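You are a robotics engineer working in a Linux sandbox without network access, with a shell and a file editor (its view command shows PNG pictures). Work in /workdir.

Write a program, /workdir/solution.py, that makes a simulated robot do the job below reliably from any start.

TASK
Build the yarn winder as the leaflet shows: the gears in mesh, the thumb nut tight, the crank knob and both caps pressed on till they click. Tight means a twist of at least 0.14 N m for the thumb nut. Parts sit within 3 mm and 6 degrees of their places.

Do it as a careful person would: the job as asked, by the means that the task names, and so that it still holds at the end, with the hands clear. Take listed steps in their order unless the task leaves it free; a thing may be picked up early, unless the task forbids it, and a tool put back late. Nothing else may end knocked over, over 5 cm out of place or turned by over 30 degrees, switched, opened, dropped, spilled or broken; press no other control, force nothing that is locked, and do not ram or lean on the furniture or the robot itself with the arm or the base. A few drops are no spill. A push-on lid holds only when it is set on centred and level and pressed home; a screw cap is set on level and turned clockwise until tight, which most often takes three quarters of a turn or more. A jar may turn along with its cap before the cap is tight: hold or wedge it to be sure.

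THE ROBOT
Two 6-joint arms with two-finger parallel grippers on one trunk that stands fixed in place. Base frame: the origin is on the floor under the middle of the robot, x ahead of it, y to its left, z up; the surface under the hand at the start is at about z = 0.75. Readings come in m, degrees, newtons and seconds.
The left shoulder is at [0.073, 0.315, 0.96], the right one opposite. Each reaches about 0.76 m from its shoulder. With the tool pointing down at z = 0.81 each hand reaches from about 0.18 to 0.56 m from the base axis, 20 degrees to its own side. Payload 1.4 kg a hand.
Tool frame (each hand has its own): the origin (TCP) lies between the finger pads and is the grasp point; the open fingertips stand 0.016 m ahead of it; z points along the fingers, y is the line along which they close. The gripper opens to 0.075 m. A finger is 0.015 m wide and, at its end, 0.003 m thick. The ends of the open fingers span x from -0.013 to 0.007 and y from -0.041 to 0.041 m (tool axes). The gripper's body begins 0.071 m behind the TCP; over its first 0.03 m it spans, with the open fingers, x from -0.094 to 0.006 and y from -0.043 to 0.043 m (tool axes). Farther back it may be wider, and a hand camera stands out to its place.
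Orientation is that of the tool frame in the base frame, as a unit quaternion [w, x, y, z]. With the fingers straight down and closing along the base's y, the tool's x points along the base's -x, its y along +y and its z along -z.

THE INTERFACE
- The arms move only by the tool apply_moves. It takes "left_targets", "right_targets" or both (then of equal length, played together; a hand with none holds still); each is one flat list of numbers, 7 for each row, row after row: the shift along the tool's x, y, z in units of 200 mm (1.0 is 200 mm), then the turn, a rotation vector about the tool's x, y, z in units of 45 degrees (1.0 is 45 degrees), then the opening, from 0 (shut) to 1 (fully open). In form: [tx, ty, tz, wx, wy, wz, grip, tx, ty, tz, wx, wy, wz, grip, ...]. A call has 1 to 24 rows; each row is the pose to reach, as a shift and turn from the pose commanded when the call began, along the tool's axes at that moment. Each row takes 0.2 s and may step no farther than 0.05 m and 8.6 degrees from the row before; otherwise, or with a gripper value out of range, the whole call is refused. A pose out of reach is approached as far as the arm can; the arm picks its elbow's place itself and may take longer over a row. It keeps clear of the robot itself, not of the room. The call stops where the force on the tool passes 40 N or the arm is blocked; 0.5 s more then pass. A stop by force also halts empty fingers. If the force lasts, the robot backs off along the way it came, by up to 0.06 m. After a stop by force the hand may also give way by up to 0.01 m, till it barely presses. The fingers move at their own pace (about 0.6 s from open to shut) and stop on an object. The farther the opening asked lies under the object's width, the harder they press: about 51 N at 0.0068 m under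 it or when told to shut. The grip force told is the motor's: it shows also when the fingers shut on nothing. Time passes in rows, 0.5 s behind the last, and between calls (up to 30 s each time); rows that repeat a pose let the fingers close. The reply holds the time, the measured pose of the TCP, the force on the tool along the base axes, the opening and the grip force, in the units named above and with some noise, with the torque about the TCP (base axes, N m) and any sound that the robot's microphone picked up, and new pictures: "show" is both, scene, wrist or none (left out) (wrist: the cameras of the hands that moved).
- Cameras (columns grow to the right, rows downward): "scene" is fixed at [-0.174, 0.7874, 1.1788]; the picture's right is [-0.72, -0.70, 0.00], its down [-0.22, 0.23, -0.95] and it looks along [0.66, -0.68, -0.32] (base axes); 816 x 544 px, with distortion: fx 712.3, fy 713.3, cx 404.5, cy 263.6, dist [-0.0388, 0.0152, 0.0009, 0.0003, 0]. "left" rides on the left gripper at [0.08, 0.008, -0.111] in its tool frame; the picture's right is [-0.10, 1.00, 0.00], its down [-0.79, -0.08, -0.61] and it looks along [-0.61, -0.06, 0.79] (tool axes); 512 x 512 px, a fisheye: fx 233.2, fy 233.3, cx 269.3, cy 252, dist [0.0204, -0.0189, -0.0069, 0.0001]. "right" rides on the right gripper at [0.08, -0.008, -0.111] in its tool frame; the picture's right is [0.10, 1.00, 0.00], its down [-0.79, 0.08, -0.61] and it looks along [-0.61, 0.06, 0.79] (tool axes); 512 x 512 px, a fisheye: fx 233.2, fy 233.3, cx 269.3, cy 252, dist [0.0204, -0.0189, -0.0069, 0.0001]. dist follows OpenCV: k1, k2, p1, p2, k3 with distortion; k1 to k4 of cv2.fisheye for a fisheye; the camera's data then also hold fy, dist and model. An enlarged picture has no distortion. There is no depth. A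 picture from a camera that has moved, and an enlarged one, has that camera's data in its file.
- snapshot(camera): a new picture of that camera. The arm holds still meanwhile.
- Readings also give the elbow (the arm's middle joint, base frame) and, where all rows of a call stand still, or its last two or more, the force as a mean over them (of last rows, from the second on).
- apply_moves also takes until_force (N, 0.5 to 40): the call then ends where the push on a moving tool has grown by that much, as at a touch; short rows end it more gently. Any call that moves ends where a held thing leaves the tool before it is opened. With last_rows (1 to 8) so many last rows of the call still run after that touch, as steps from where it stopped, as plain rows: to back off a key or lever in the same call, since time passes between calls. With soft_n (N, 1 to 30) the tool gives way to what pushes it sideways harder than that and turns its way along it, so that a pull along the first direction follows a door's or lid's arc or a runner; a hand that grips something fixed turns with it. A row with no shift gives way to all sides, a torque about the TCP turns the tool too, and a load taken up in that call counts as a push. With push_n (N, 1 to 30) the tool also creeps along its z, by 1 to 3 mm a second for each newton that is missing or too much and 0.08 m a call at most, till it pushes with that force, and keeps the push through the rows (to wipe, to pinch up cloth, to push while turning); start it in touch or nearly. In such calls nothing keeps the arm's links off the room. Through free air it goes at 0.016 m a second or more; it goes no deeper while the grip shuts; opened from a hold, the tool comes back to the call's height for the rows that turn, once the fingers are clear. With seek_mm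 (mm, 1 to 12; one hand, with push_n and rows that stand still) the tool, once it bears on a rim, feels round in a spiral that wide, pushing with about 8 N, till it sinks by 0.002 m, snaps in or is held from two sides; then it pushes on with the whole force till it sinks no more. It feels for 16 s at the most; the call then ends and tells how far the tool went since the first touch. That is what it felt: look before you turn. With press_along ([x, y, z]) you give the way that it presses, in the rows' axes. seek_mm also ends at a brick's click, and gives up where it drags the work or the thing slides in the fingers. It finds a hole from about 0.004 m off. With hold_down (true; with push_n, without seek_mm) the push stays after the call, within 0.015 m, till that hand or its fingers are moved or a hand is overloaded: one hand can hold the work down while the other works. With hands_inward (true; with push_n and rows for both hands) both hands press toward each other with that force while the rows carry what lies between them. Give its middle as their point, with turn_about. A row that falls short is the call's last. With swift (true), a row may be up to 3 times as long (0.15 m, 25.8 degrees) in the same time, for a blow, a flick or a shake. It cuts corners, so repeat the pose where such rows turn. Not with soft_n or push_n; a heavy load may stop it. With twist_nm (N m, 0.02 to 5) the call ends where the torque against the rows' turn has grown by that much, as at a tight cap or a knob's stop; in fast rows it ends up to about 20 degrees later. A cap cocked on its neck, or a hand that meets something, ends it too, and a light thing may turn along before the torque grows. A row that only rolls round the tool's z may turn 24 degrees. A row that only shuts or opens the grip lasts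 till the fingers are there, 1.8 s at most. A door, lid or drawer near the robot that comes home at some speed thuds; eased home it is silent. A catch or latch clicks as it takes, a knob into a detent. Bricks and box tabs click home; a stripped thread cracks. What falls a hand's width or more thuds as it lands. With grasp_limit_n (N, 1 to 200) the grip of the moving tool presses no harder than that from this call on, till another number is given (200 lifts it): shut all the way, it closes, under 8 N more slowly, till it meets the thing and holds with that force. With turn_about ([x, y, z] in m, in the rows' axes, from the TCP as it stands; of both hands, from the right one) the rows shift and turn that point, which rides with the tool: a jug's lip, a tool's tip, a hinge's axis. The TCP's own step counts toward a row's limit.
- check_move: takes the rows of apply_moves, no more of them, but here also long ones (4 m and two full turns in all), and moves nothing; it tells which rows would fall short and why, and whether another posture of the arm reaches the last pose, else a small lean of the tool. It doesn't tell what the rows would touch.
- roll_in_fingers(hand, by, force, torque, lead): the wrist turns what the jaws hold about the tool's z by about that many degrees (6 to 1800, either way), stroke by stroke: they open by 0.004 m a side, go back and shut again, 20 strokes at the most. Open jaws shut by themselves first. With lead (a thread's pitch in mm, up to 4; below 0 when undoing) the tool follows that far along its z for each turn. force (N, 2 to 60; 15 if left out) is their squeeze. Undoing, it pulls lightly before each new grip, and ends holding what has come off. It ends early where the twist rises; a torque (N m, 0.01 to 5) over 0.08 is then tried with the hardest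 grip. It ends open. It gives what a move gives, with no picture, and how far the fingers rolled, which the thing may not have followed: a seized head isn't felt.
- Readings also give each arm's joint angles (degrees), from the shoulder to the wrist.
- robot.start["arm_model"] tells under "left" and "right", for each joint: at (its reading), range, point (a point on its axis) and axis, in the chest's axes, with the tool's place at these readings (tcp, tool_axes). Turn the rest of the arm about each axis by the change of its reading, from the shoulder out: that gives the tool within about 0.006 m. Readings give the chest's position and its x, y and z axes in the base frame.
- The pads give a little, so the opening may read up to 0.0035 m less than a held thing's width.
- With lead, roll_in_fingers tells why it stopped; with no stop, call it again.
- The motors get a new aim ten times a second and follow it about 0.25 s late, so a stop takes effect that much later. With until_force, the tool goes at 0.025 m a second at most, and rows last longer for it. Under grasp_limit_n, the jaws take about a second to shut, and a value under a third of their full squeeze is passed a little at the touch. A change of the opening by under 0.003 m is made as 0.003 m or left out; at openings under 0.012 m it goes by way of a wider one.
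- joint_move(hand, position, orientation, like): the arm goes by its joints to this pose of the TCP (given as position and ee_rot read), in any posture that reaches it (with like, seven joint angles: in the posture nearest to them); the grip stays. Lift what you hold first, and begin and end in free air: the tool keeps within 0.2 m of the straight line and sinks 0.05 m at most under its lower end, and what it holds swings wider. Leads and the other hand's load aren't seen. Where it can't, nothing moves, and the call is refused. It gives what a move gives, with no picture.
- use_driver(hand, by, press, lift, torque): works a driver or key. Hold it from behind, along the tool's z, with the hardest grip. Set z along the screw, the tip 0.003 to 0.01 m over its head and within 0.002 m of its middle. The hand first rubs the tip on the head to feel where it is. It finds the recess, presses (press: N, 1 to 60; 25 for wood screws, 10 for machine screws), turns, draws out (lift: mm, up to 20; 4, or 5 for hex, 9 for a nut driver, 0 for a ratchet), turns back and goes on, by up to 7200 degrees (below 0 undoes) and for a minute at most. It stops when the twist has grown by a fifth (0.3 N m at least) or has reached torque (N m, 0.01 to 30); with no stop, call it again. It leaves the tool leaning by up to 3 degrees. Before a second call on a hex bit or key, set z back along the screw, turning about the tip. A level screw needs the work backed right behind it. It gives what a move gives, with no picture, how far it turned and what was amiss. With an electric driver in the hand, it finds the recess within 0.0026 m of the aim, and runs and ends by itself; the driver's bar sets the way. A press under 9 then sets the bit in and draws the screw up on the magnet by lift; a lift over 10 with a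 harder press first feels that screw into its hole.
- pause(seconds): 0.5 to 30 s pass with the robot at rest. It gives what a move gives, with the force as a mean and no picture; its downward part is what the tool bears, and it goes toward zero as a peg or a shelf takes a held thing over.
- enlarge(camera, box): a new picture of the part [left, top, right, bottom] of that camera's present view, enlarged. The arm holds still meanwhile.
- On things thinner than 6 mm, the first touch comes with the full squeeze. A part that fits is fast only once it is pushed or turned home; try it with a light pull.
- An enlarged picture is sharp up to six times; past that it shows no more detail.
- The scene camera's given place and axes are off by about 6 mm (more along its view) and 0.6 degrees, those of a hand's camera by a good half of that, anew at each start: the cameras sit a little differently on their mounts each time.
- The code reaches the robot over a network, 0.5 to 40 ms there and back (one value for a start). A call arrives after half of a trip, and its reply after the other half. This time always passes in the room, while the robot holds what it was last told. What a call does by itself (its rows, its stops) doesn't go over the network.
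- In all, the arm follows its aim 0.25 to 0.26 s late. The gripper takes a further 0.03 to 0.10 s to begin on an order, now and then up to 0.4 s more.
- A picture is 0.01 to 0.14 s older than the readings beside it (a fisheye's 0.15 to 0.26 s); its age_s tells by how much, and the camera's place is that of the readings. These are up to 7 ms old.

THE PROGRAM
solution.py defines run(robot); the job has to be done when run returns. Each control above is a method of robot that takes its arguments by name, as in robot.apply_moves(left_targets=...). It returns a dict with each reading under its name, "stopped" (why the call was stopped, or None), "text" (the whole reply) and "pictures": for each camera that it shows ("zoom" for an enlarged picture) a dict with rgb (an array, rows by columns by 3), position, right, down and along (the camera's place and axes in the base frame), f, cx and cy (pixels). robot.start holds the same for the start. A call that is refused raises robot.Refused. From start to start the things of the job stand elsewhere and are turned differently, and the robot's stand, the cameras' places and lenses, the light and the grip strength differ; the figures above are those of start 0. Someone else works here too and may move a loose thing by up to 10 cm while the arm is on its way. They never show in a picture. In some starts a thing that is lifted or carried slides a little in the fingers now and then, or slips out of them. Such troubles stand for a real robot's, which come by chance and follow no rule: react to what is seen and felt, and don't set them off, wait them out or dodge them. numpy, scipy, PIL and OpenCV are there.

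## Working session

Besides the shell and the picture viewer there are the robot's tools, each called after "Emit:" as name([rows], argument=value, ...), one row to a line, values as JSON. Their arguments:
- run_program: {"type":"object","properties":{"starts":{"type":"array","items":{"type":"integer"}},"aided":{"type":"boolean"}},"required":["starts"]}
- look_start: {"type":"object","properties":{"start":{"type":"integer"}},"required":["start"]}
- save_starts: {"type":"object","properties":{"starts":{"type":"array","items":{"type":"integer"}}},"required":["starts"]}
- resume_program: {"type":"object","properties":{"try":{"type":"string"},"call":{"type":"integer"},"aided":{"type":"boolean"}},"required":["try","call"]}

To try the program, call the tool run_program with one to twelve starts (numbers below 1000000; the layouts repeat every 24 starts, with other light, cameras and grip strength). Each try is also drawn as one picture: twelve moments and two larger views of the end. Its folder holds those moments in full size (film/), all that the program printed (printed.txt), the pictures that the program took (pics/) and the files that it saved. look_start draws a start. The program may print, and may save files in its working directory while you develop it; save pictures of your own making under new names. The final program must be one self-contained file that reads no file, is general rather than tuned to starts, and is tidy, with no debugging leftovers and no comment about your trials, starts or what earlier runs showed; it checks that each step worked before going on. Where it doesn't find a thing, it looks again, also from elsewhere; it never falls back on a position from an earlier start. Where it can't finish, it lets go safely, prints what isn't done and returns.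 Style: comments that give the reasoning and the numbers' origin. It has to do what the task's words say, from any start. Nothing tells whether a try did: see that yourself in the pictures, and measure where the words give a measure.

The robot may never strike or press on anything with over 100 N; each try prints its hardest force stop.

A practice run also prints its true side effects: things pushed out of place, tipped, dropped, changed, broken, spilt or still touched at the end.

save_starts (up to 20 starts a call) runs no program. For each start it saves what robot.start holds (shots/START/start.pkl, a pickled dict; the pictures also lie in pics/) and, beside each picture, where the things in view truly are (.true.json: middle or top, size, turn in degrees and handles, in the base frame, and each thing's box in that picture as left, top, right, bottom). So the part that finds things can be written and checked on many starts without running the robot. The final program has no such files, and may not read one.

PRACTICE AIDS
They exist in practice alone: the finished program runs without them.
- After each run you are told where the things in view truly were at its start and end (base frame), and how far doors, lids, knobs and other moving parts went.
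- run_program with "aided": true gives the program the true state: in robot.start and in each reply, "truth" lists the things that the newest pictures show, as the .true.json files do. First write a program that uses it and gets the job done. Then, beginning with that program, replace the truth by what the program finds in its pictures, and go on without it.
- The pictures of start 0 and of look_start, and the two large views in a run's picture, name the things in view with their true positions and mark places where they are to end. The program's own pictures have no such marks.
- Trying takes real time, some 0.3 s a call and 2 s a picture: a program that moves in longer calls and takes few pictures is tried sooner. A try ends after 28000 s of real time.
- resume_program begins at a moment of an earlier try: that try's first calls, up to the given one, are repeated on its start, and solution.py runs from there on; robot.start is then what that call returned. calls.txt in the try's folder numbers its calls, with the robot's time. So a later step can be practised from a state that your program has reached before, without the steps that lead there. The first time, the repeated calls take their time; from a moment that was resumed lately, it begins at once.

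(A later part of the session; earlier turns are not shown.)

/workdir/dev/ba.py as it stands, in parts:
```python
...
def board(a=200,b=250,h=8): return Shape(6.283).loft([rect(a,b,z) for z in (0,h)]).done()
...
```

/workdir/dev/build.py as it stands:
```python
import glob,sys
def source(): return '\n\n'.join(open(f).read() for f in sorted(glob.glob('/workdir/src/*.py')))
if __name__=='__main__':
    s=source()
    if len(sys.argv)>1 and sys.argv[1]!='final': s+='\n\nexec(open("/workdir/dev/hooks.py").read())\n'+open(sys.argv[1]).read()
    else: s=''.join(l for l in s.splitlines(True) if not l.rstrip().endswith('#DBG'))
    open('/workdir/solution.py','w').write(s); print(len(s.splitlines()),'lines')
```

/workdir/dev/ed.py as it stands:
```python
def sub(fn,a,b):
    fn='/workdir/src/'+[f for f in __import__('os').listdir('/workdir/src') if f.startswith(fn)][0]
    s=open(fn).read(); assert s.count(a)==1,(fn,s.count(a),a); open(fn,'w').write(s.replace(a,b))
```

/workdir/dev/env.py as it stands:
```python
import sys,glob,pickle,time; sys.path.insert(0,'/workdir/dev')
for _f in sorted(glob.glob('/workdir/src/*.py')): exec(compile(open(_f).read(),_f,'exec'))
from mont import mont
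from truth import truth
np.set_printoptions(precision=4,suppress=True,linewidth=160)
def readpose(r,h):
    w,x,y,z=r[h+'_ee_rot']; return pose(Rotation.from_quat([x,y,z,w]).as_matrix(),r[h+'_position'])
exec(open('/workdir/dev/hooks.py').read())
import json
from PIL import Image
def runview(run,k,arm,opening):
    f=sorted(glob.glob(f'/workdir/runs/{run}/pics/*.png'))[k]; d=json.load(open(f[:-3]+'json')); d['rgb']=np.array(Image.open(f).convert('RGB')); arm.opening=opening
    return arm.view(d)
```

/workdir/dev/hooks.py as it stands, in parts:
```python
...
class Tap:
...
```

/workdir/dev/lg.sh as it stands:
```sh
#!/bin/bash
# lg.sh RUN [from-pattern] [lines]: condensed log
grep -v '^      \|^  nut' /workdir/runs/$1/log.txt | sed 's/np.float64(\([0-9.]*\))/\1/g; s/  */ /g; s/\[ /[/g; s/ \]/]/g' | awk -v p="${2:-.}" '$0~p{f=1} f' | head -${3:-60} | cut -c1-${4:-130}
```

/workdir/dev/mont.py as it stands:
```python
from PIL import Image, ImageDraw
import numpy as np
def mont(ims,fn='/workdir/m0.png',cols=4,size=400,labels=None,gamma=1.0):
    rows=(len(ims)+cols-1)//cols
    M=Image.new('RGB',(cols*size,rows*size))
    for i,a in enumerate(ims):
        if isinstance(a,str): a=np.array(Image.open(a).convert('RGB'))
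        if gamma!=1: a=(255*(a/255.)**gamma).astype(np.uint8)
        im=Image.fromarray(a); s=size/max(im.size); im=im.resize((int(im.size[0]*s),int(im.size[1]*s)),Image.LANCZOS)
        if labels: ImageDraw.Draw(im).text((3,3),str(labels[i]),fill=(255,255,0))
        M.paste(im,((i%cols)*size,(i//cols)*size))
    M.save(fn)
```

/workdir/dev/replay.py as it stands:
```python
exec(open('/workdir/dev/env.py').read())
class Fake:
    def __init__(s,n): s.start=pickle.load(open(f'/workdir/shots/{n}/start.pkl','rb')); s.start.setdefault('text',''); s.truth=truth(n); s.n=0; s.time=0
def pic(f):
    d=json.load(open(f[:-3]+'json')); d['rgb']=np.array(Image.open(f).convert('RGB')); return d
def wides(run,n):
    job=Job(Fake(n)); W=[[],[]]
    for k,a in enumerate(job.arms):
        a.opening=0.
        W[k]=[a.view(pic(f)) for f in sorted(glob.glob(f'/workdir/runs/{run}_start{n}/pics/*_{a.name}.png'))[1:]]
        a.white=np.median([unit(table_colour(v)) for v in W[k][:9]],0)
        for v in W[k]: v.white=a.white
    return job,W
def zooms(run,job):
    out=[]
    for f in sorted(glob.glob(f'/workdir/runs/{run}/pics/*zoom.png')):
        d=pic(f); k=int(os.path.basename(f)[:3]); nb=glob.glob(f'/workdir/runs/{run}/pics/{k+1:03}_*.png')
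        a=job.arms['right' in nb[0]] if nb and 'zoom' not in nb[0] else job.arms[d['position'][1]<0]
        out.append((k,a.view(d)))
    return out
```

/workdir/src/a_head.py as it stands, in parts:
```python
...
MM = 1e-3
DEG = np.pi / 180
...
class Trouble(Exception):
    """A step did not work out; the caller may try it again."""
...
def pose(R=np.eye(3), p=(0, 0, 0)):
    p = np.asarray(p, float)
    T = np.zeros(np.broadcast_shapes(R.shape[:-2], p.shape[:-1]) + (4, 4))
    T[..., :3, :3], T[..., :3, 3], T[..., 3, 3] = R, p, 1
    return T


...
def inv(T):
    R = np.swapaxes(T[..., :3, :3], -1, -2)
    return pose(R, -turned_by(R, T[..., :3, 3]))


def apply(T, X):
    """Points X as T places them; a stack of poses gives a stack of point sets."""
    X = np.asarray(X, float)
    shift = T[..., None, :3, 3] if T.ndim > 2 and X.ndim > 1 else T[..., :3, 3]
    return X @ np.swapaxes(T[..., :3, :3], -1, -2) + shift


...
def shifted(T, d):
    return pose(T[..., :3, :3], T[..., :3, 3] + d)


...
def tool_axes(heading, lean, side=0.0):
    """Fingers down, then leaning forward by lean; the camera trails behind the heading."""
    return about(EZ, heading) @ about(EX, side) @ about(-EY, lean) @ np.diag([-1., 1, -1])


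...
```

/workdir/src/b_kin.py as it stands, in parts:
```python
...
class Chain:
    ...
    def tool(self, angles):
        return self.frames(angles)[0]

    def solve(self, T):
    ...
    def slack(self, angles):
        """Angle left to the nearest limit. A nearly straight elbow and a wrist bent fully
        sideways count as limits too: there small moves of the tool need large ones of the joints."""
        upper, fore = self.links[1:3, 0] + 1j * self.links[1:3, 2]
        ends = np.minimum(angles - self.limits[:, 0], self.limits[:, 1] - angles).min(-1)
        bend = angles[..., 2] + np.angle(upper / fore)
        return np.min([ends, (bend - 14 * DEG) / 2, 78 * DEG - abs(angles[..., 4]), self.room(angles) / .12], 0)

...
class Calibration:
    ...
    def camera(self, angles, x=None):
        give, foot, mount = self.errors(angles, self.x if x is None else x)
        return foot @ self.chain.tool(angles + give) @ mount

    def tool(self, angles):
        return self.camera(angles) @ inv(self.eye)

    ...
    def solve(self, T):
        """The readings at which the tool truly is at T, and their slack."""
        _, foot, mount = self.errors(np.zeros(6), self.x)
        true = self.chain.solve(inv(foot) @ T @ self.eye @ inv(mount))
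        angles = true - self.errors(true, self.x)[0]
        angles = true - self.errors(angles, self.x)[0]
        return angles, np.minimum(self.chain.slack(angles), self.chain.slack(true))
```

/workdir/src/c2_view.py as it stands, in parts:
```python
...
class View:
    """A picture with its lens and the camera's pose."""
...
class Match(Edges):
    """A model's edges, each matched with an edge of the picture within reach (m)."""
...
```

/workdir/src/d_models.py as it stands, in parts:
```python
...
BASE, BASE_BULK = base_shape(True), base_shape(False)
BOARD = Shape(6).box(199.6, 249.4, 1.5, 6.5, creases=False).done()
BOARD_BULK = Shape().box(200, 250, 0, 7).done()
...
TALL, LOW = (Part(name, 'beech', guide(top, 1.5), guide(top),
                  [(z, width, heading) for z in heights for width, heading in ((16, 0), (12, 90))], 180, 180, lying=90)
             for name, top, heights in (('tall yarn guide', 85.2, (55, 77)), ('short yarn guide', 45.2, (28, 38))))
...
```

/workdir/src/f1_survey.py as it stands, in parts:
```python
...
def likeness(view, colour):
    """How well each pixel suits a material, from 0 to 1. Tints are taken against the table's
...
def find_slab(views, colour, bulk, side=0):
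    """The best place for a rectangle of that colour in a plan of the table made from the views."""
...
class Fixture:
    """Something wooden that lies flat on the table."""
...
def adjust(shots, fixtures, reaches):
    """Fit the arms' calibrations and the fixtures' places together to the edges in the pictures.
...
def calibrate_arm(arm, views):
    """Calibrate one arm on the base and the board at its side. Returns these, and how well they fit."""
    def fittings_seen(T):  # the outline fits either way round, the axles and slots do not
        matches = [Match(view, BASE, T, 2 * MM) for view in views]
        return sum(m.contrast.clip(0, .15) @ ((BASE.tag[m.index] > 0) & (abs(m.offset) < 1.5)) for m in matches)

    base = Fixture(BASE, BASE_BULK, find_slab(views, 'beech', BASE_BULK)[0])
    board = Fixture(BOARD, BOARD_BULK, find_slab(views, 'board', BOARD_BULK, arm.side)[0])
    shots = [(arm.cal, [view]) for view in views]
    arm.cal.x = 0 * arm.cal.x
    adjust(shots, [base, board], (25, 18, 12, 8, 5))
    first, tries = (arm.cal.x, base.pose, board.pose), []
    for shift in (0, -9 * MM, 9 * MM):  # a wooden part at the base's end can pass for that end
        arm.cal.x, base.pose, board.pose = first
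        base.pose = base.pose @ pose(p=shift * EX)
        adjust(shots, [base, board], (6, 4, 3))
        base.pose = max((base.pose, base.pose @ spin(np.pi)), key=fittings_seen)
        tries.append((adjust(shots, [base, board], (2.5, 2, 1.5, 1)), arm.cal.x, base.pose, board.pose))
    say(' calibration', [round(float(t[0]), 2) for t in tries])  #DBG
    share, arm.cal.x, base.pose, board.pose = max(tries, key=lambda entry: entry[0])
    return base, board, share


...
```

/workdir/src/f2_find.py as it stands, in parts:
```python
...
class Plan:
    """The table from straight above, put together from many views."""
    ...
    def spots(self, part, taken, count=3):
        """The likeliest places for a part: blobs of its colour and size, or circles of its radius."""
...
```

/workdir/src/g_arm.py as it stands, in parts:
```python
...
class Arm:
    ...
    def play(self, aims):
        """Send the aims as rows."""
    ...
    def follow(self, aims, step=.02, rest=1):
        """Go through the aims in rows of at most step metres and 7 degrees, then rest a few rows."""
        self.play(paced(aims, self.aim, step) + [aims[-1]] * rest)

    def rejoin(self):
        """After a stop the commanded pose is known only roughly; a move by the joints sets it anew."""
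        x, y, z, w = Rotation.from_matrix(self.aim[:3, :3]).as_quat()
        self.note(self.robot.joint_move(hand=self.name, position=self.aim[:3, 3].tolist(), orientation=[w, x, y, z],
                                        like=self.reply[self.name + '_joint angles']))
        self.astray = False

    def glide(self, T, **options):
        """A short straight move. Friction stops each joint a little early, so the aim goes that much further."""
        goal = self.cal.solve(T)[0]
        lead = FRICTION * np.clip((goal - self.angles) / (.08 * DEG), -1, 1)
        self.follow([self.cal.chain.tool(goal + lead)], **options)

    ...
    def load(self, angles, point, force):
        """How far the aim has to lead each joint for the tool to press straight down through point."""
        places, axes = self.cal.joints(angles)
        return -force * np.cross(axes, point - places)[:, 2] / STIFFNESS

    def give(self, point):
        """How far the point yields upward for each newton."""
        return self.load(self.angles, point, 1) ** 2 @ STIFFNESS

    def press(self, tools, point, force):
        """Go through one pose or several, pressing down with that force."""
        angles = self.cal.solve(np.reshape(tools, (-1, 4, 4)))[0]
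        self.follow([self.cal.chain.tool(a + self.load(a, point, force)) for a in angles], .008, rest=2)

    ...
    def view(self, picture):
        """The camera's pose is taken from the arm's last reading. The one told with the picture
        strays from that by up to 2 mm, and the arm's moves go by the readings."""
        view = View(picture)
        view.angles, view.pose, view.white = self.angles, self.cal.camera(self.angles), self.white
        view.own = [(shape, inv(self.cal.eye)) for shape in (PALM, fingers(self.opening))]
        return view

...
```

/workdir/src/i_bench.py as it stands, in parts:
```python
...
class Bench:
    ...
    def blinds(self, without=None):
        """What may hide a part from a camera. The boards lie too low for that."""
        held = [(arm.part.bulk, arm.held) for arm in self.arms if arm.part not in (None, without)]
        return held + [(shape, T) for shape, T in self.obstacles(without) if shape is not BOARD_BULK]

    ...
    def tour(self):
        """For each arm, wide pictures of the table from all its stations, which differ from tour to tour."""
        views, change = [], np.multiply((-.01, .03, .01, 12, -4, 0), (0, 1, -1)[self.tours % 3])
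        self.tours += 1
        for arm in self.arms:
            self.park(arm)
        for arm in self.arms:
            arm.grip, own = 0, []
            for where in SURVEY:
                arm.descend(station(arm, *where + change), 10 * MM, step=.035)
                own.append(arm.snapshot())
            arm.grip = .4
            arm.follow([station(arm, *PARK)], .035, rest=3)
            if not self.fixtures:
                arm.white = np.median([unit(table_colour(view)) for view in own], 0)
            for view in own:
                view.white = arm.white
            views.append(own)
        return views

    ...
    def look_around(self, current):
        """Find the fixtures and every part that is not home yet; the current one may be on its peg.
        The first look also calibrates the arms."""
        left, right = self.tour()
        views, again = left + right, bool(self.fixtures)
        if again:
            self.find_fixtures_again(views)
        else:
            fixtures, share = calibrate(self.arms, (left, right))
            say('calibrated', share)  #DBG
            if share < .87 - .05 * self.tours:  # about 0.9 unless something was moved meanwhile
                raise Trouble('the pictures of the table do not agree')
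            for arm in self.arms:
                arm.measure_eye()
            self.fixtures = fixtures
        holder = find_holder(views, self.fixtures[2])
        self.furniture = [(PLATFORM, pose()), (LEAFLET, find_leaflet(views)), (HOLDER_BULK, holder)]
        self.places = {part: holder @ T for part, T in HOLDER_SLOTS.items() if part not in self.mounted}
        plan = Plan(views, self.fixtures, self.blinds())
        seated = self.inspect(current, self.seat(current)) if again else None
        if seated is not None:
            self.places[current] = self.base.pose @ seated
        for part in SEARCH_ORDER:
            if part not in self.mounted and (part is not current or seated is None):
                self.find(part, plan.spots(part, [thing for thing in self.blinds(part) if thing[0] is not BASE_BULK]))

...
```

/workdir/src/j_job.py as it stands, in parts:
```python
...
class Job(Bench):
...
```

View /workdir/m0.png

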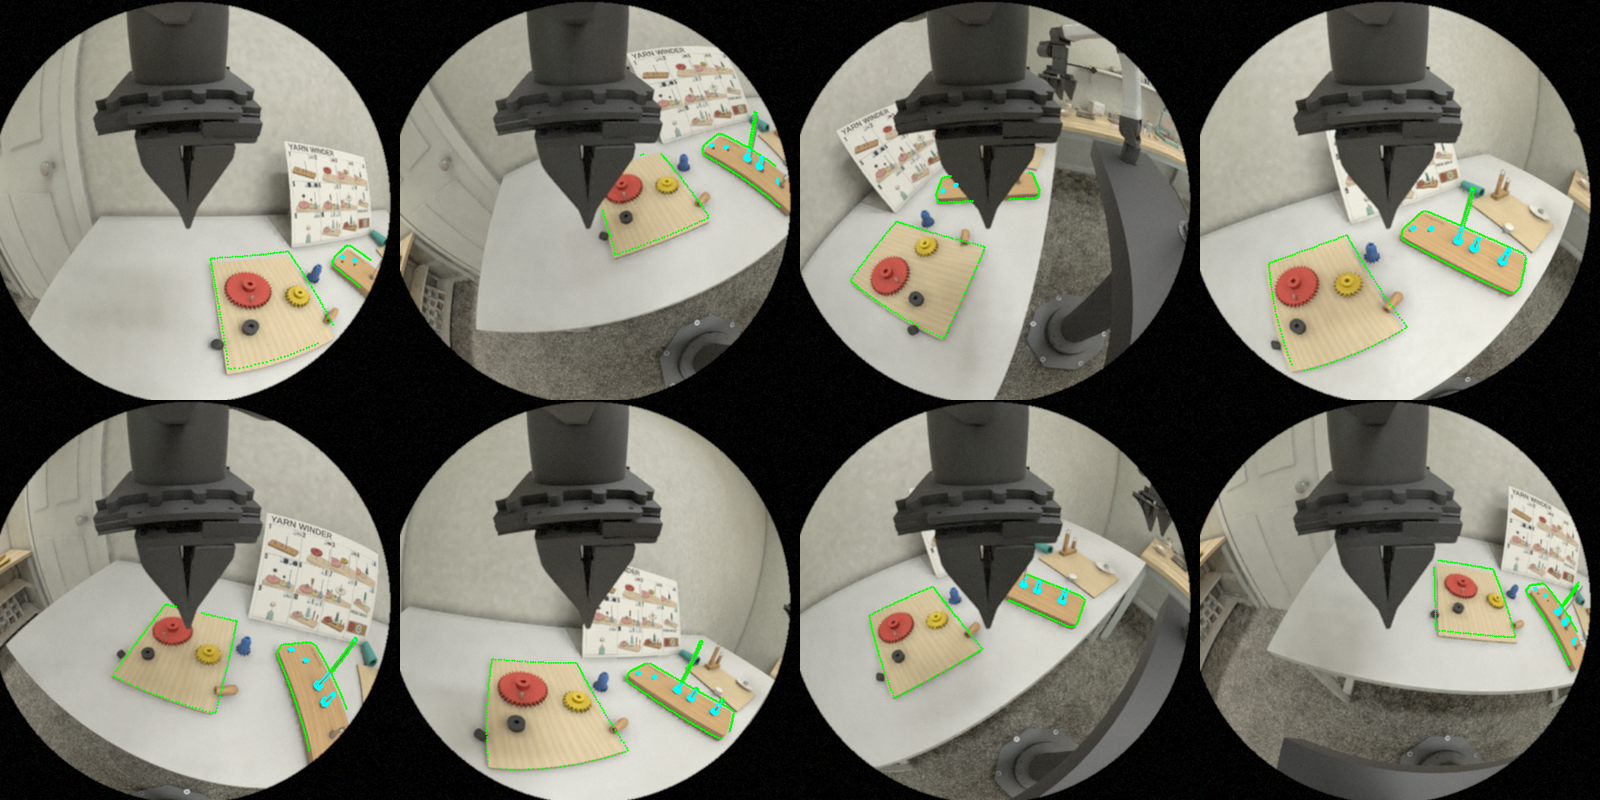

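```bash
cd /workdir && cat > dev/t.py <<'E'
exec(open('/workdir/dev/replay.py').read())
job,(L,R)=load('runs/036_start4/tour.pkl',Fake(4)); arm=job.arms[0]
def per(views,fx):
    out=[]
    for v in views:
        o=[]
        for f in fx:
            m=Match(v,f.shape,f.pose,2*MM,(),likeness(v,'wood')); o.append((m.expected*(abs(m.offset)<1)*(m.contrast>.03)).sum()/max(m.expected.sum(),1))
        out.append('%.1f/%.1f'%tuple(o))
    return ' '.join(out)
for sched in [(25,18,12,8,5),(25,25,25,18,18,12,12,8,8,5),(40,40,30,25,18,12,8,5),(25,)*8+(18,12,8,5)]:
    arm.cal.x=0*arm.cal.x
    for v in L: v.pose=arm.cal.camera(v.angles)
    base = Fixture(BASE, BASE_BULK, find_slab(L, 'beech', BASE_BULK)[0]); board = Fixture(BOARD, BOARD_BULK, find_slab(L, 'board', BOARD_BULK, 1)[0])
    b0=mm(base.pose)[[0,1,5]],mm(board.pose)[[0,1,5]]
    shots=[(arm.cal,[v]) for v in L]; adjust(shots,[base,board],sched); s=adjust(shots,[base,board],(4,3,2.5,2,1.5,1))
    print(round(s,2),*b0,mm(base.pose)[[0,1,5]],mm(board.pose)[[0,1,5]],arm.cal.x[:6]/DEG,per(L,[base,board]))
E
OMP_NUM_THREADS=1 python3 dev/t.py; head -12 runs/036_start4/calls.log | cut -c1-130
```

```text
0.62 [ 448. -120.   18.] [520. 156.  87.] [ 483.5  -153.32   19.06] [543.84 148.57  89.32] [-0.03 -1.49 -0.58 -0.73 -0.15 -3.85] 0.3/0.2 0.0/0.3 0.7/0.6 0.7/0.8 1.0/0.0 0.7/1.0 0.8/0.5 0.8/0.8 0.8/0.0
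0.98 [ 448. -120.   18.] [520. 156.  87.] [ 493.54 -163.97   19.8 ] [552.7  141.71  90.21] [-0.04  0.51 -0.79 -3.04 -0.65 -4.94] 1.0/1.0 1.0/1.0 1.0/1.0 1.0/1.0 1.0/1.0 1.0/1.0 1.0/1.0 1.0/1.0 1.0/1.0
0.98 [ 448. -120.   18.] [520. 156.  87.] [ 493.56 -163.97   19.81] [552.71 141.71  90.21] [-0.04  0.51 -0.8  -3.04 -0.65 -4.94] 1.0/1.0 1.0/1.0 1.0/1.0 1.0/1.0 1.0/1.0 1.0/1.0 1.0/1.0 1.0/1.0 1.0/1.0
0.98 [ 448. -120.   18.] [520. 156.  87.] [ 494.   -164.3    19.78] [553.24 141.33  90.2 ] [-0.05  0.66 -0.88 -3.12 -0.65 -4.93] 1.0/0.9 1.0/1.0 1.0/1.0 1.0/1.0 1.0/1.0 1.0/0.9 1.0/1.0 1.0/1.0 1.0/1.0
1 left rows 8 lag [-0.19 -0.28  0.06  0.38  0.28  0.14] at [36.79  6.13  2.65 76.41 -0.33  7.09] xyz [ 278.4  468.8 1001.2] slack 
2 right rows 10 lag [ 0.03 -0.   -0.04  0.28 -0.07  0.18] at [-36.92   6.37   2.6   76.3    0.53  -6.74] xyz [ 279.2 -469.3 1000.3
3 left rows 11 lag [-0.3   0.83 -0.93  0.75  0.36 -0.11] at [ 18.17  25.12 -17.16  72.2   -0.47   3.37] xyz [421.4 419.8 980.2] sl
5 left rows 10 lag [-0.26  0.35 -0.32  0.4   0.25 -0.07] at [-0.09 19.05 -4.7  50.58 -0.01  0.14] xyz [480.3 299.3 970.6] slack 21
7 left rows 12 lag [-0.3   0.5  -0.47  0.48  0.13 -0.21] at [-20.48  19.71  -4.11  78.14  19.54 -10.99] xyz [360.3 238.7 970.2] sl
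9 left rows 16 lag [ 0.02  0.15 -0.46  0.54  0.17  0.17] at [-26.54  12.89   0.93  68.6   -6.92  43.22] xyz [360.8 160.7 972.2] sl
11 left rows 13 lag [-0.06  0.13 -0.14  0.44  0.35 -0.18] at [-31.51  40.32 -38.83  73.44   0.52  -1.52] xyz [450.   61.2 971.4] s
13 left rows 14 lag [-0.23  0.38 -0.07  0.27  0.26 -0.27] at [-30.59  24.63 -14.1   69.89  11.53 -49.61] xyz [399.6  99.6 969.2] s
15 left rows 14 lag [-0.07 -0.3  -0.09  0.22  0.23 -0.06] at [-13.26   8.26  15.78  31.43 -16.11  -3.  ] xyz [440.2 160.6 959.2] s
17 left rows 12 lag [-0.12 -0.35  0.    0.26  0.09 -0.09] at [-36.36  18.47  -6.08  72.03  -0.04  -1.27] xyz [329.4 100.2 973. ] s
19 left rows 14 lag [ 0.06 -0.53  0.19  0.14  0.25 -0.09] at [ 8.07  0.71 16.35 72.94  0.   -2.03] xyz [289.  330.8 969.1] slack 1
21 left rows 8 lag [ 0.15  0.08 -0.24  0.26  0.36  0.23] at [37.13  6.49  2.36 76.3  -0.24  7.18] xyz [ 278.7  471.5 1000.7] slack
```

```bash
cd /workdir && cat > dev/t.py <<'E'
exec(open('/workdir/dev/ed.py').read())
sub('f1',"(25, 18, 12, 8, 5))","(40, 40, 30, 25, 25, 18, 18, 12, 12, 8, 8, 5))")
sub('f1',"""    arm.cal.x = 0 * arm.cal.x
""","")
sub('i',"""                raise Trouble('the pictures of the table do not agree')
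""","""                for arm in self.arms:
                    arm.cal.x = 0 * arm.cal.x
                raise Trouble('the pictures of the table do not agree')
""")
E
python3 dev/t.py; cat runs/036_start7/log.txt | cut -c1-100; echo; dev/lg.sh 035_start7 . 16; echo; dev/lg.sh 035_start5 'checkpoint.*cone cap' 30;  echo; dev/lg.sh 035_start8 'checkpoint.*axle' 16 200
```

```text
 calibration [0.93, 0.68, 0.68]
 calibration [0.9, 0.68, 0.66]
calibrated 0.9
found tall yarn guide 0.75 
found short yarn guide 0.6 
found large gear 0.71 
found medium gear 0.78 
found small gear 0.76 
found winding cone 0.59 
found yarn plate 0.87 
found thumb nut 0.78 
found axle cap 0.76 
found cone cap 0.92 
found crank knob 0.67 
[checkpoint 169  356 s]
grasp large gear left 1 30.0 1.23
 lies [-0.41 -1.1  -0.67  0.07 -0.04  0.13] 0.89
 gripped [0.49 0.24 0.13] 24.6 26.0
 held [ 0.17 -0.    0.29  0.11  0.38 -0.07] 0.81

 calibration [0.94, 0.7, 0.69]
 calibration [0.9, 0.69, 0.67]
calibrated 0.9
found tall yarn guide 0.72 
found short yarn guide 0.72 
found large gear 0.75 
found medium gear 0.8 
found small gear 0.81 
found winding cone 0.79 
found yarn plate 0.59 
found thumb nut 0.22 
found axle cap 0.8 
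found cone cap 0.71 
found crank knob 0.8 
grasp large gear left 1 30.0 1.24
 lies [-2.59 0.4 -2.21 0.02 0.3 0.13] 0.87

[checkpoint 730 cone cap 1336 s]
grasp short yarn guide right 3 60.0 8.07
 lies [-0.69 0.66 3.1 0.08 -0.03 1.19] 0.74
 gripped [0.37 -0.14 -0.64] 11.1 12.0
 held [-1.03 -0.02 -0.7 0.11 0.1 -0.16] 0.63
 via [0.38 -0.17 0.77] [0. 1. -0.] 2.21
 set down [-1.45 -1.56 -0.34 -0.18 0.32 0.21]
found short yarn guide 0.72 
grasp short yarn guide left 3 -50.0 2.58
 lies [0.52 0.44 0.21 0.02 -0.05 -0.05] 0.0
While fitting the short yarn guide: the short yarn guide is not where it was.
 fixture [(array([-1.82, -1.29, 0.42]), 0.64), (array([-1.58, -1.33, 0.5]), 0.64)]
 fixture [(array([0.07, 0.03, 0.04]), 0.74), (array([-0.1 , 0.11, -0.02]), 0.73)]
 fixture [(array([0.14, 0.49, -0.19]), 0.74), (array([0.14, 0.49, -0.17]), 0.74)]
 base [0.08 0.29 1.29] [-0.03 -0.07 -0.43] 0.77
 base [-0.25 -1.93 -1.07] [0. -0.12 0.07] 0.69
 inspected short yarn guide [0.14 -0.07 1.36 0.01 -0.04 0.02] [0.0, 0.0, 0.0]
found tall yarn guide 0.72 
found short yarn guide 0.38 
While fitting the short yarn guide: neither arm can handle the short yarn guide as it lies.
 fixture [(array([0.34, 1.21, 0.42]), 0.66), (array([0.41, 1.21, 0.64]), 0.66)]
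 fixture [(array([0.3 , 0.19, -0.02]), 0.68), (array([0.3 , 0.24, -0.04]), 0.69)]
 fixture [(array([0.3 , 0.09, 0.08]), 0.7), (array([0.32, 0.12, 0.05]), 0.69)]
 base [-0.08 -0.3 1.08] [-0.02 -0.06 -0.5] 0.79
 base [-0.37 -1.3 -0.96] [0.02 -0.08 0.19] 0.69
 inspected short yarn guide [0.21 -0.1 1.37 -0.04 -0.1 0.02] [0.0, 0.0, 0.0]
found tall yarn guide 0.78 
found short yarn guide 0.43 
While fitting the short yarn guide: neither arm can handle the short yarn guide as it lies.

[checkpoint 668 axle cap 1266 s]
grasp crank knob left 0 70.0 2.85
 lies [-1.5 1.81 -2.83 -0.27 -0.11 -0.04] 0.85
 gripped [-0.36 -0.53 0.05] 18.7 20.0
 held [-0.23 0.1 0.44 -0.05 -0.71 0.21] 0.83
 held [0.05 -0.19 -0.02 0.07 0.52 -0.16] 0.86
 base [1.48 0.33 -0.01] [-0.03 -0.11 -0.38] 0.73
 mate [0.15 0.02 -0.02 -0.01 0.05 0.91] 0.82
 peck along/side/z [2.35 0.14 -9.64] [-0. 3.] 2.5 
 lower 0.0 3 [-0.31 0.22 0.38 0.26 0.63 0.53] 
 lower 0.0 7 [-0.35 -0.12 -1.24 0.21 0.71 0.5] 
 lower 0.0 11 [-0.75 -1.03 -2.63 0.21 0.71 0.5] 
 lower 0.0 15 [-0.99 -2.54 -3.95 -0.14 0.76 0.45] 
 lower 0.0 19 [-1.01 -3.69 -5.24 -0.48 0.64 0.32] 
While fitting the crank knob: the left arm stopped: stopped in row 6 (left hand): the arm was blocked; the commanded pose is now the measured one.
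 fixture [(array([2.27, 1.76, -0.33]), 0.61), (array([2.12, 1.83, -0.41]), 0.62)]
```

```bash
cd /workdir && cat > dev/p2.py <<'E'
def run(robot):
    robot=Tap(robot); job=Job(robot); arm=job.arms[1]; ch=arm.cal.chain; arm.grip=0
    for x,hd,lean in((.42,-20,0),(.55,-12,30),(.55,-12,50),(.55,-12,68),(.40,-45,45)):
        T=pose(tool_axes(hd*DEG,lean*DEG),(x,-.42,.85)); arm.follow([arm.aim,T],.035)
        for z in np.arange(.82,.7,-.01):
            T[2,3]=z; arm.glide(T,rest=2)
            if arm.read[2,3]-z>.008: break
        T=arm.tool; tip=apply(T,[0,0,.016]); print(x,hd,lean,T[:3,3],'give',arm.give(tip)*1e3)
        try:
            for f in range(4,38,4):
                arm.press(T,tip,f); lag=(arm.angles-ch.solve(arm.aim))/DEG
            print('  ok',f,lag,(arm.read-arm.aim)[:3,3]*1e3,arm.reply['right_wrist_force'],(arm.tool-T)[:3,3]*1e3)
            arm.press(T,tip,0)
        except Trouble as e:
            print('  ',f,'last lag',lag,arm.reply['right_wrist_force'],e,(arm.tool-T)[:3,3]*1e3)
        arm.glide(shifted(T,[0,0,.1])); arm.rejoin()
E
python3 dev/build.py dev/p2.py
```

```text
1990 lines
```

Emit:
run_program(starts=[2])

```text
start 2: the program ran to its end; ended at 110 s after 77 calls; force stops 0; side effects: none; picture: runs/038_start2/film.png
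truly, at the start (base frame, m): yarn winder base middle [0.363, 0.124, 0.827], turned -158.0 degrees; large gear middle [0.471, 0.421, 0.77], turned -150.0 degrees; medium gear middle [0.291, 0.382, 0.767], turned -88.0 degrees; small gear middle [0.49, 0.28, 0.779], turned -90.0 degrees; yarn plate middle [0.377, -0.259, 0.766], turned -49.0 degrees; winding cone middle [0.477, -0.167, 0.8], turned -168.0 degrees; tall yarn guide middle [0.477, -0.217, 0.814], turned -97.0 degrees; short yarn guide middle [0.47, -0.276, 0.794], turned -97.0 degrees; thumb nut middle [0.312, 0.46, 0.757], turned 104.0 degrees; axle cap middle [0.349, 0.389, 0.764], turned -80.0 degrees; crank knob middle [0.39, 0.281, 0.768], turned -152.0 degrees; cone cap middle [0.273, -0.145, 0.764], turned 84.0 degrees; gear board middle [0.405, 0.345, 0.754], turned -90.0 degrees; cone board middle [0.384, -0.195, 0.762], turned -97.0 degrees; yarn winder leaflet middle [0.662, -0.018, 0.883], turned -88.0 degrees
truly, at the end (base frame, m): yarn winder base middle [0.363, 0.124, 0.827], turned -158.0 degrees; large gear middle [0.471, 0.421, 0.77], turned -150.0 degrees; medium gear middle [0.291, 0.382, 0.767], turned -88.0 degrees; small gear middle [0.49, 0.28, 0.779], turned -90.0 degrees; yarn plate middle [0.377, -0.259, 0.766], turned -49.0 degrees; winding cone middle [0.477, -0.167, 0.8], turned -168.0 degrees; tall yarn guide middle [0.477, -0.217, 0.814], turned -97.0 degrees; short yarn guide middle [0.47, -0.276, 0.794], turned -97.0 degrees; thumb nut middle [0.312, 0.46, 0.757], turned 104.0 degrees; axle cap middle [0.349, 0.389, 0.764], turned -80.0 degrees; crank knob middle [0.39, 0.281, 0.768], turned -152.0 degrees; cone cap middle [0.273, -0.145, 0.764], turned 84.0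 degrees; cone board middle [0.384, -0.195, 0.762], turned -97.0 degrees; gear board middle [0.405, 0.345, 0.754], turned -90.0 degrees
0.42 -20 0 [ 0.42 -0.42  0.76] give 2.1668247634086097
  ok 36 [-0.17 -8.34 -3.79  8.29  0.34 -0.05] [25.17 -8.59 66.98] [0.2, 0.2, 31.6] [-4.7  0.6 -8.1]
0.55 -12 30 [ 0.55 -0.42  0.77] give 4.955200327476384
  ! 35 right stopped in row 6 (right hand): the arm was blocked (hand on something outside); the commanded pose is now the measured one
   24 last lag [-0.02 -6.66 -3.84 -9.76  0.33  0.08] [1.0, -0.5, 0.1] the right arm stopped (stopped in row 6 (right hand): the arm was blocked (hand on something outside); the commanded pose is now the measured one) [ 6.  -1.4  3. ]
0.55 -12 50 [ 0.55 -0.42  0.77] give 7.362440897160368
  ! 48 right stopped in row 7 (right hand): the arm was blocked (hand on something outside); the commanded pose is now the measured one
   12 last lag [ 0.06 -2.73 -1.79 -7.66  0.23  0.1 ] [0.0, 1.1, -0.6] the right arm stopped (stopped in row 7 (right hand): the arm was blocked (hand on something outside); the commanded pose is now the measured one) [ 6.8 -1.1  6.4]
0.55 -12 68 [ 0.55 -0.42  0.8 ] give 9.277993707988538
  ! 59 right stopped in row 8 (right hand): the arm was blocked (hand on something outside); the commanded pose is now the measured one
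   16 last lag [ -0.03  -4.13  -3.28 -10.98  -0.07   0.57] [0.9, -0.3, -0.4] the right arm stopped (stopped in row 8 (right hand): the arm was blocked (hand on something outside); the commanded pose is now the measured one) [ 0.7 -1.7 -2.5]
0.4 -45 45 [ 0.4  -0.42  0.77] give 4.07951293040153
  ! 75 right stopped in row 5 (right hand): the arm was blocked (hand on something outside); the commanded pose is now the measured one
   24 last lag [  0.08  -4.79  -3.09 -13.7   -4.32   0.09] [0.1, 0.3, 1.2] the right arm stopped (stopped in row 5 (right hand): the arm was blocked (hand on something outside); the commanded pose is now the measured one) [ 7.1 -3.3  6.2]
```

```bash
cd /workdir
cat > dev/p2.py <<'E'
def run(robot):
    robot=Tap(robot); job=Job(robot); arm=job.arms[1]; ch=arm.cal.chain; arm.grip=0
    for x,hd,lean in((.55,-12,30),(.55,-12,50),(.60,-12,35)):
        T=pose(tool_axes(hd*DEG,lean*DEG),(x,-.42,.85)); arm.follow([arm.aim,T],.035)
        for z in np.arange(.82,.7,-.01):
            T[2,3]=z; arm.glide(T,rest=2)
            if arm.read[2,3]-z>.008: break
        T=arm.tool; tip=apply(T,[0,0,.016]); print(x,hd,lean,T[:3,3],'give',arm.give(tip)*1e3); q=arm.angles
        try:
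            for f in (14,22,30):
                s=np.r_[np.linspace(2,f,11)[1:],f,f,np.linspace(f,2,9)[1:],2,2]
                arm.play([ch.tool(q+arm.load(q,tip,k)) for k in s])
                print('  ok',f,arm.load(q,tip,f)/DEG,(arm.tool-T)[:3,3]*1e3)
            arm.press(T,tip,0)
        except Trouble as e:
            print('  ',f,e,(arm.tool-T)[:3,3]*1e3)
        arm.glide(shifted(T,[0,0,.1])); arm.rejoin()
E
python3 dev/build.py dev/p2.py
```

```text
1991 lines
```

Emit:
run_program(starts=[2])

```text
start 2: the program ran to its end; ended at 86 s after 42 calls; force stops 0; side effects: none; picture: runs/039_start2/film.png
truly, at the start (base frame, m): yarn winder base middle [0.363, 0.124, 0.827], turned -158.0 degrees; large gear middle [0.471, 0.421, 0.77], turned -150.0 degrees; medium gear middle [0.291, 0.382, 0.767], turned -88.0 degrees; small gear middle [0.49, 0.28, 0.779], turned -90.0 degrees; yarn plate middle [0.377, -0.259, 0.766], turned -49.0 degrees; winding cone middle [0.477, -0.167, 0.8], turned -168.0 degrees; tall yarn guide middle [0.477, -0.217, 0.814], turned -97.0 degrees; short yarn guide middle [0.47, -0.276, 0.794], turned -97.0 degrees; thumb nut middle [0.312, 0.46, 0.757], turned 104.0 degrees; axle cap middle [0.349, 0.389, 0.764], turned -80.0 degrees; crank knob middle [0.39, 0.281, 0.768], turned -152.0 degrees; cone cap middle [0.273, -0.145, 0.764], turned 84.0 degrees; gear board middle [0.405, 0.345, 0.754], turned -90.0 degrees; cone board middle [0.384, -0.195, 0.762], turned -97.0 degrees; yarn winder leaflet middle [0.662, -0.018, 0.883], turned -88.0 degrees
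truly, at the end (base frame, m): yarn winder base middle [0.363, 0.124, 0.827], turned -158.0 degrees; large gear middle [0.471, 0.421, 0.77], turned -150.0 degrees; medium gear middle [0.291, 0.382, 0.767], turned -88.0 degrees; small gear middle [0.49, 0.28, 0.779], turned -90.0 degrees; yarn plate middle [0.377, -0.259, 0.766], turned -49.0 degrees; winding cone middle [0.477, -0.167, 0.8], turned -168.0 degrees; tall yarn guide middle [0.477, -0.217, 0.814], turned -97.0 degrees; short yarn guide middle [0.47, -0.276, 0.794], turned -97.0 degrees; thumb nut middle [0.312, 0.46, 0.757], turned 104.0 degrees; axle cap middle [0.349, 0.389, 0.764], turned -80.0 degrees; crank knob middle [0.39, 0.281, 0.768], turned -152.0 degrees; cone cap middle [0.273, -0.145, 0.764], turned 84.0 degrees; gear board middle [0.405, 0.345, 0.754], turned -90.0 degrees; cone board middle [0.384, -0.195, 0.762], turned -97.0 degrees; yarn winder leaflet middle [0.662, -0.018, 0.883], turned -88.0 degrees
0.55 -12 30 [ 0.55 -0.42  0.77] give 5.008088570924325
  ok 14 [ 0.    4.95  3.01  7.32 -0.11  0.  ] [-0.2  0.4  0.2]
  ok 22 [ 0.    7.78  4.73 11.5  -0.17  0.01] [0.  1.2 0.4]
  ok 30 [ 0.   10.61  6.45 15.68 -0.23  0.01] [-0.1  0.2  0.3]
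0.55 -12 50 [ 0.55 -0.42  0.77] give 7.349695730015434
  ok 14 [ 0.    5.01  3.24 13.7  -0.23 -0.  ] [-0.1  0.1  0.1]
  ok 22 [ 0.    7.88  5.1  21.52 -0.37 -0.01] [0.4 0.7 0.4]
  ok 30 [ 0.   10.74  6.95 29.35 -0.5  -0.01] [ 0.1  0.1 -0.2]
0.6 -12 35 [ 0.6  -0.42  0.77] give 6.269962653611374
  ok 14 [ 0.    5.44  3.31  8.89 -0.05 -0.  ] [-0.7 -0.5  0.3]
  ok 22 [ 0.    8.55  5.2  13.97 -0.08 -0.01] [-0.6  0.   0.2]
  ok 30 [ 0.   11.66  7.09 19.06 -0.11 -0.01] [-0.8 -0.2  0.3]
```

```bash
cd /workdir && python3 - <<'E'
import sys,glob; sys.path.insert(0,'dev')
from mont import mont
o=sorted(glob.glob('runs/035_start5/ov/*.jpg')); p=sorted(glob.glob('runs/035_start5/pics/*zoom.png'))
mont(o[-9:-6]+[p[-2]],cols=4,size=400)
E
grep -c . runs/035_start5/log.txt; ls runs/035_start5/*.pkl | tr '\n' ' '
```

```text
308
runs/035_start5/job176.pkl runs/035_start5/job208.pkl runs/035_start5/job244.pkl runs/035_start5/job545.pkl runs/035_start5/job582.pkl runs/035_start5/job618.pkl runs/035_start5/job653.pkl runs/035_start5/job697.pkl runs/035_start5/job730.pkl 
```

View /workdir/m0.png

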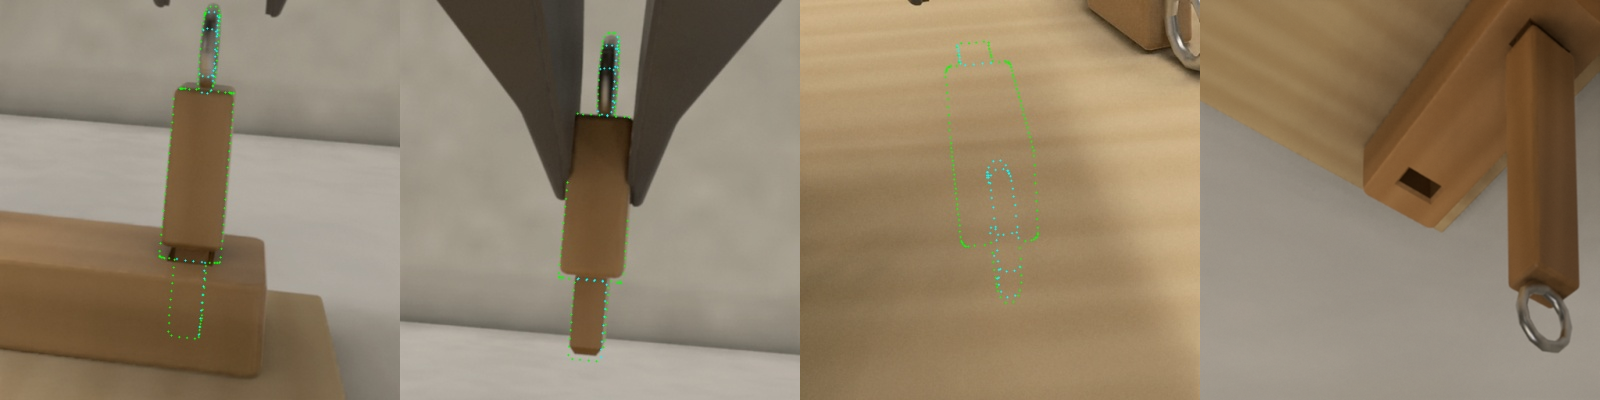

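```bash
cd /workdir && cat >> dev/replay.py <<'E'
def told(job,f,opening=0.):
    "a view from a saved picture, with the angles taken from the told camera pose"
    d=pic(f); a=job.arms['right' in f] if 'zoom' not in f else None
    if a is None: a=max(job.arms,key=lambda a:a.cal.chain.slack(a.cal.chain.solve(View(d).pose@inv(a.cal.mount))))
    a.read=View(d).pose@inv(a.cal.mount); a.opening=opening; return a.view(d)
def wide_files(run): return sorted(f for f in glob.glob(f'/workdir/runs/{run}/pics/*.png') if 'zoom' not in f and 'scene' not in f)
E
cat > dev/t.py <<'E'
exec(open('/workdir/dev/replay.py').read())
job=load('runs/035_start5/job730.pkl',Fake(5))
V=[told(job,f) for f in wide_files('035_start5')[-18:]]
plan=Plan(V,job.fixtures,job.blinds())
sp=list(plan.spots(LOW,[t for t in job.blinds(LOW) if t[0] is not BASE_BULK])); print(np.array(sp))
im=plan.rgb.clip(0,255).astype(np.uint8)[::-1,::-1][40:,200:500]; lk=(likeness(plan,'beech')*255).astype(np.uint8)[::-1,::-1][40:,200:500]
mont([im,np.dstack([lk]*3)],cols=2,size=700)
E
OMP_NUM_THREADS=1 python3 dev/t.py
```

```text
[[0.43 0.11 0.78]
 [0.43 0.19 0.78]
 [0.39 0.11 0.78]]
```

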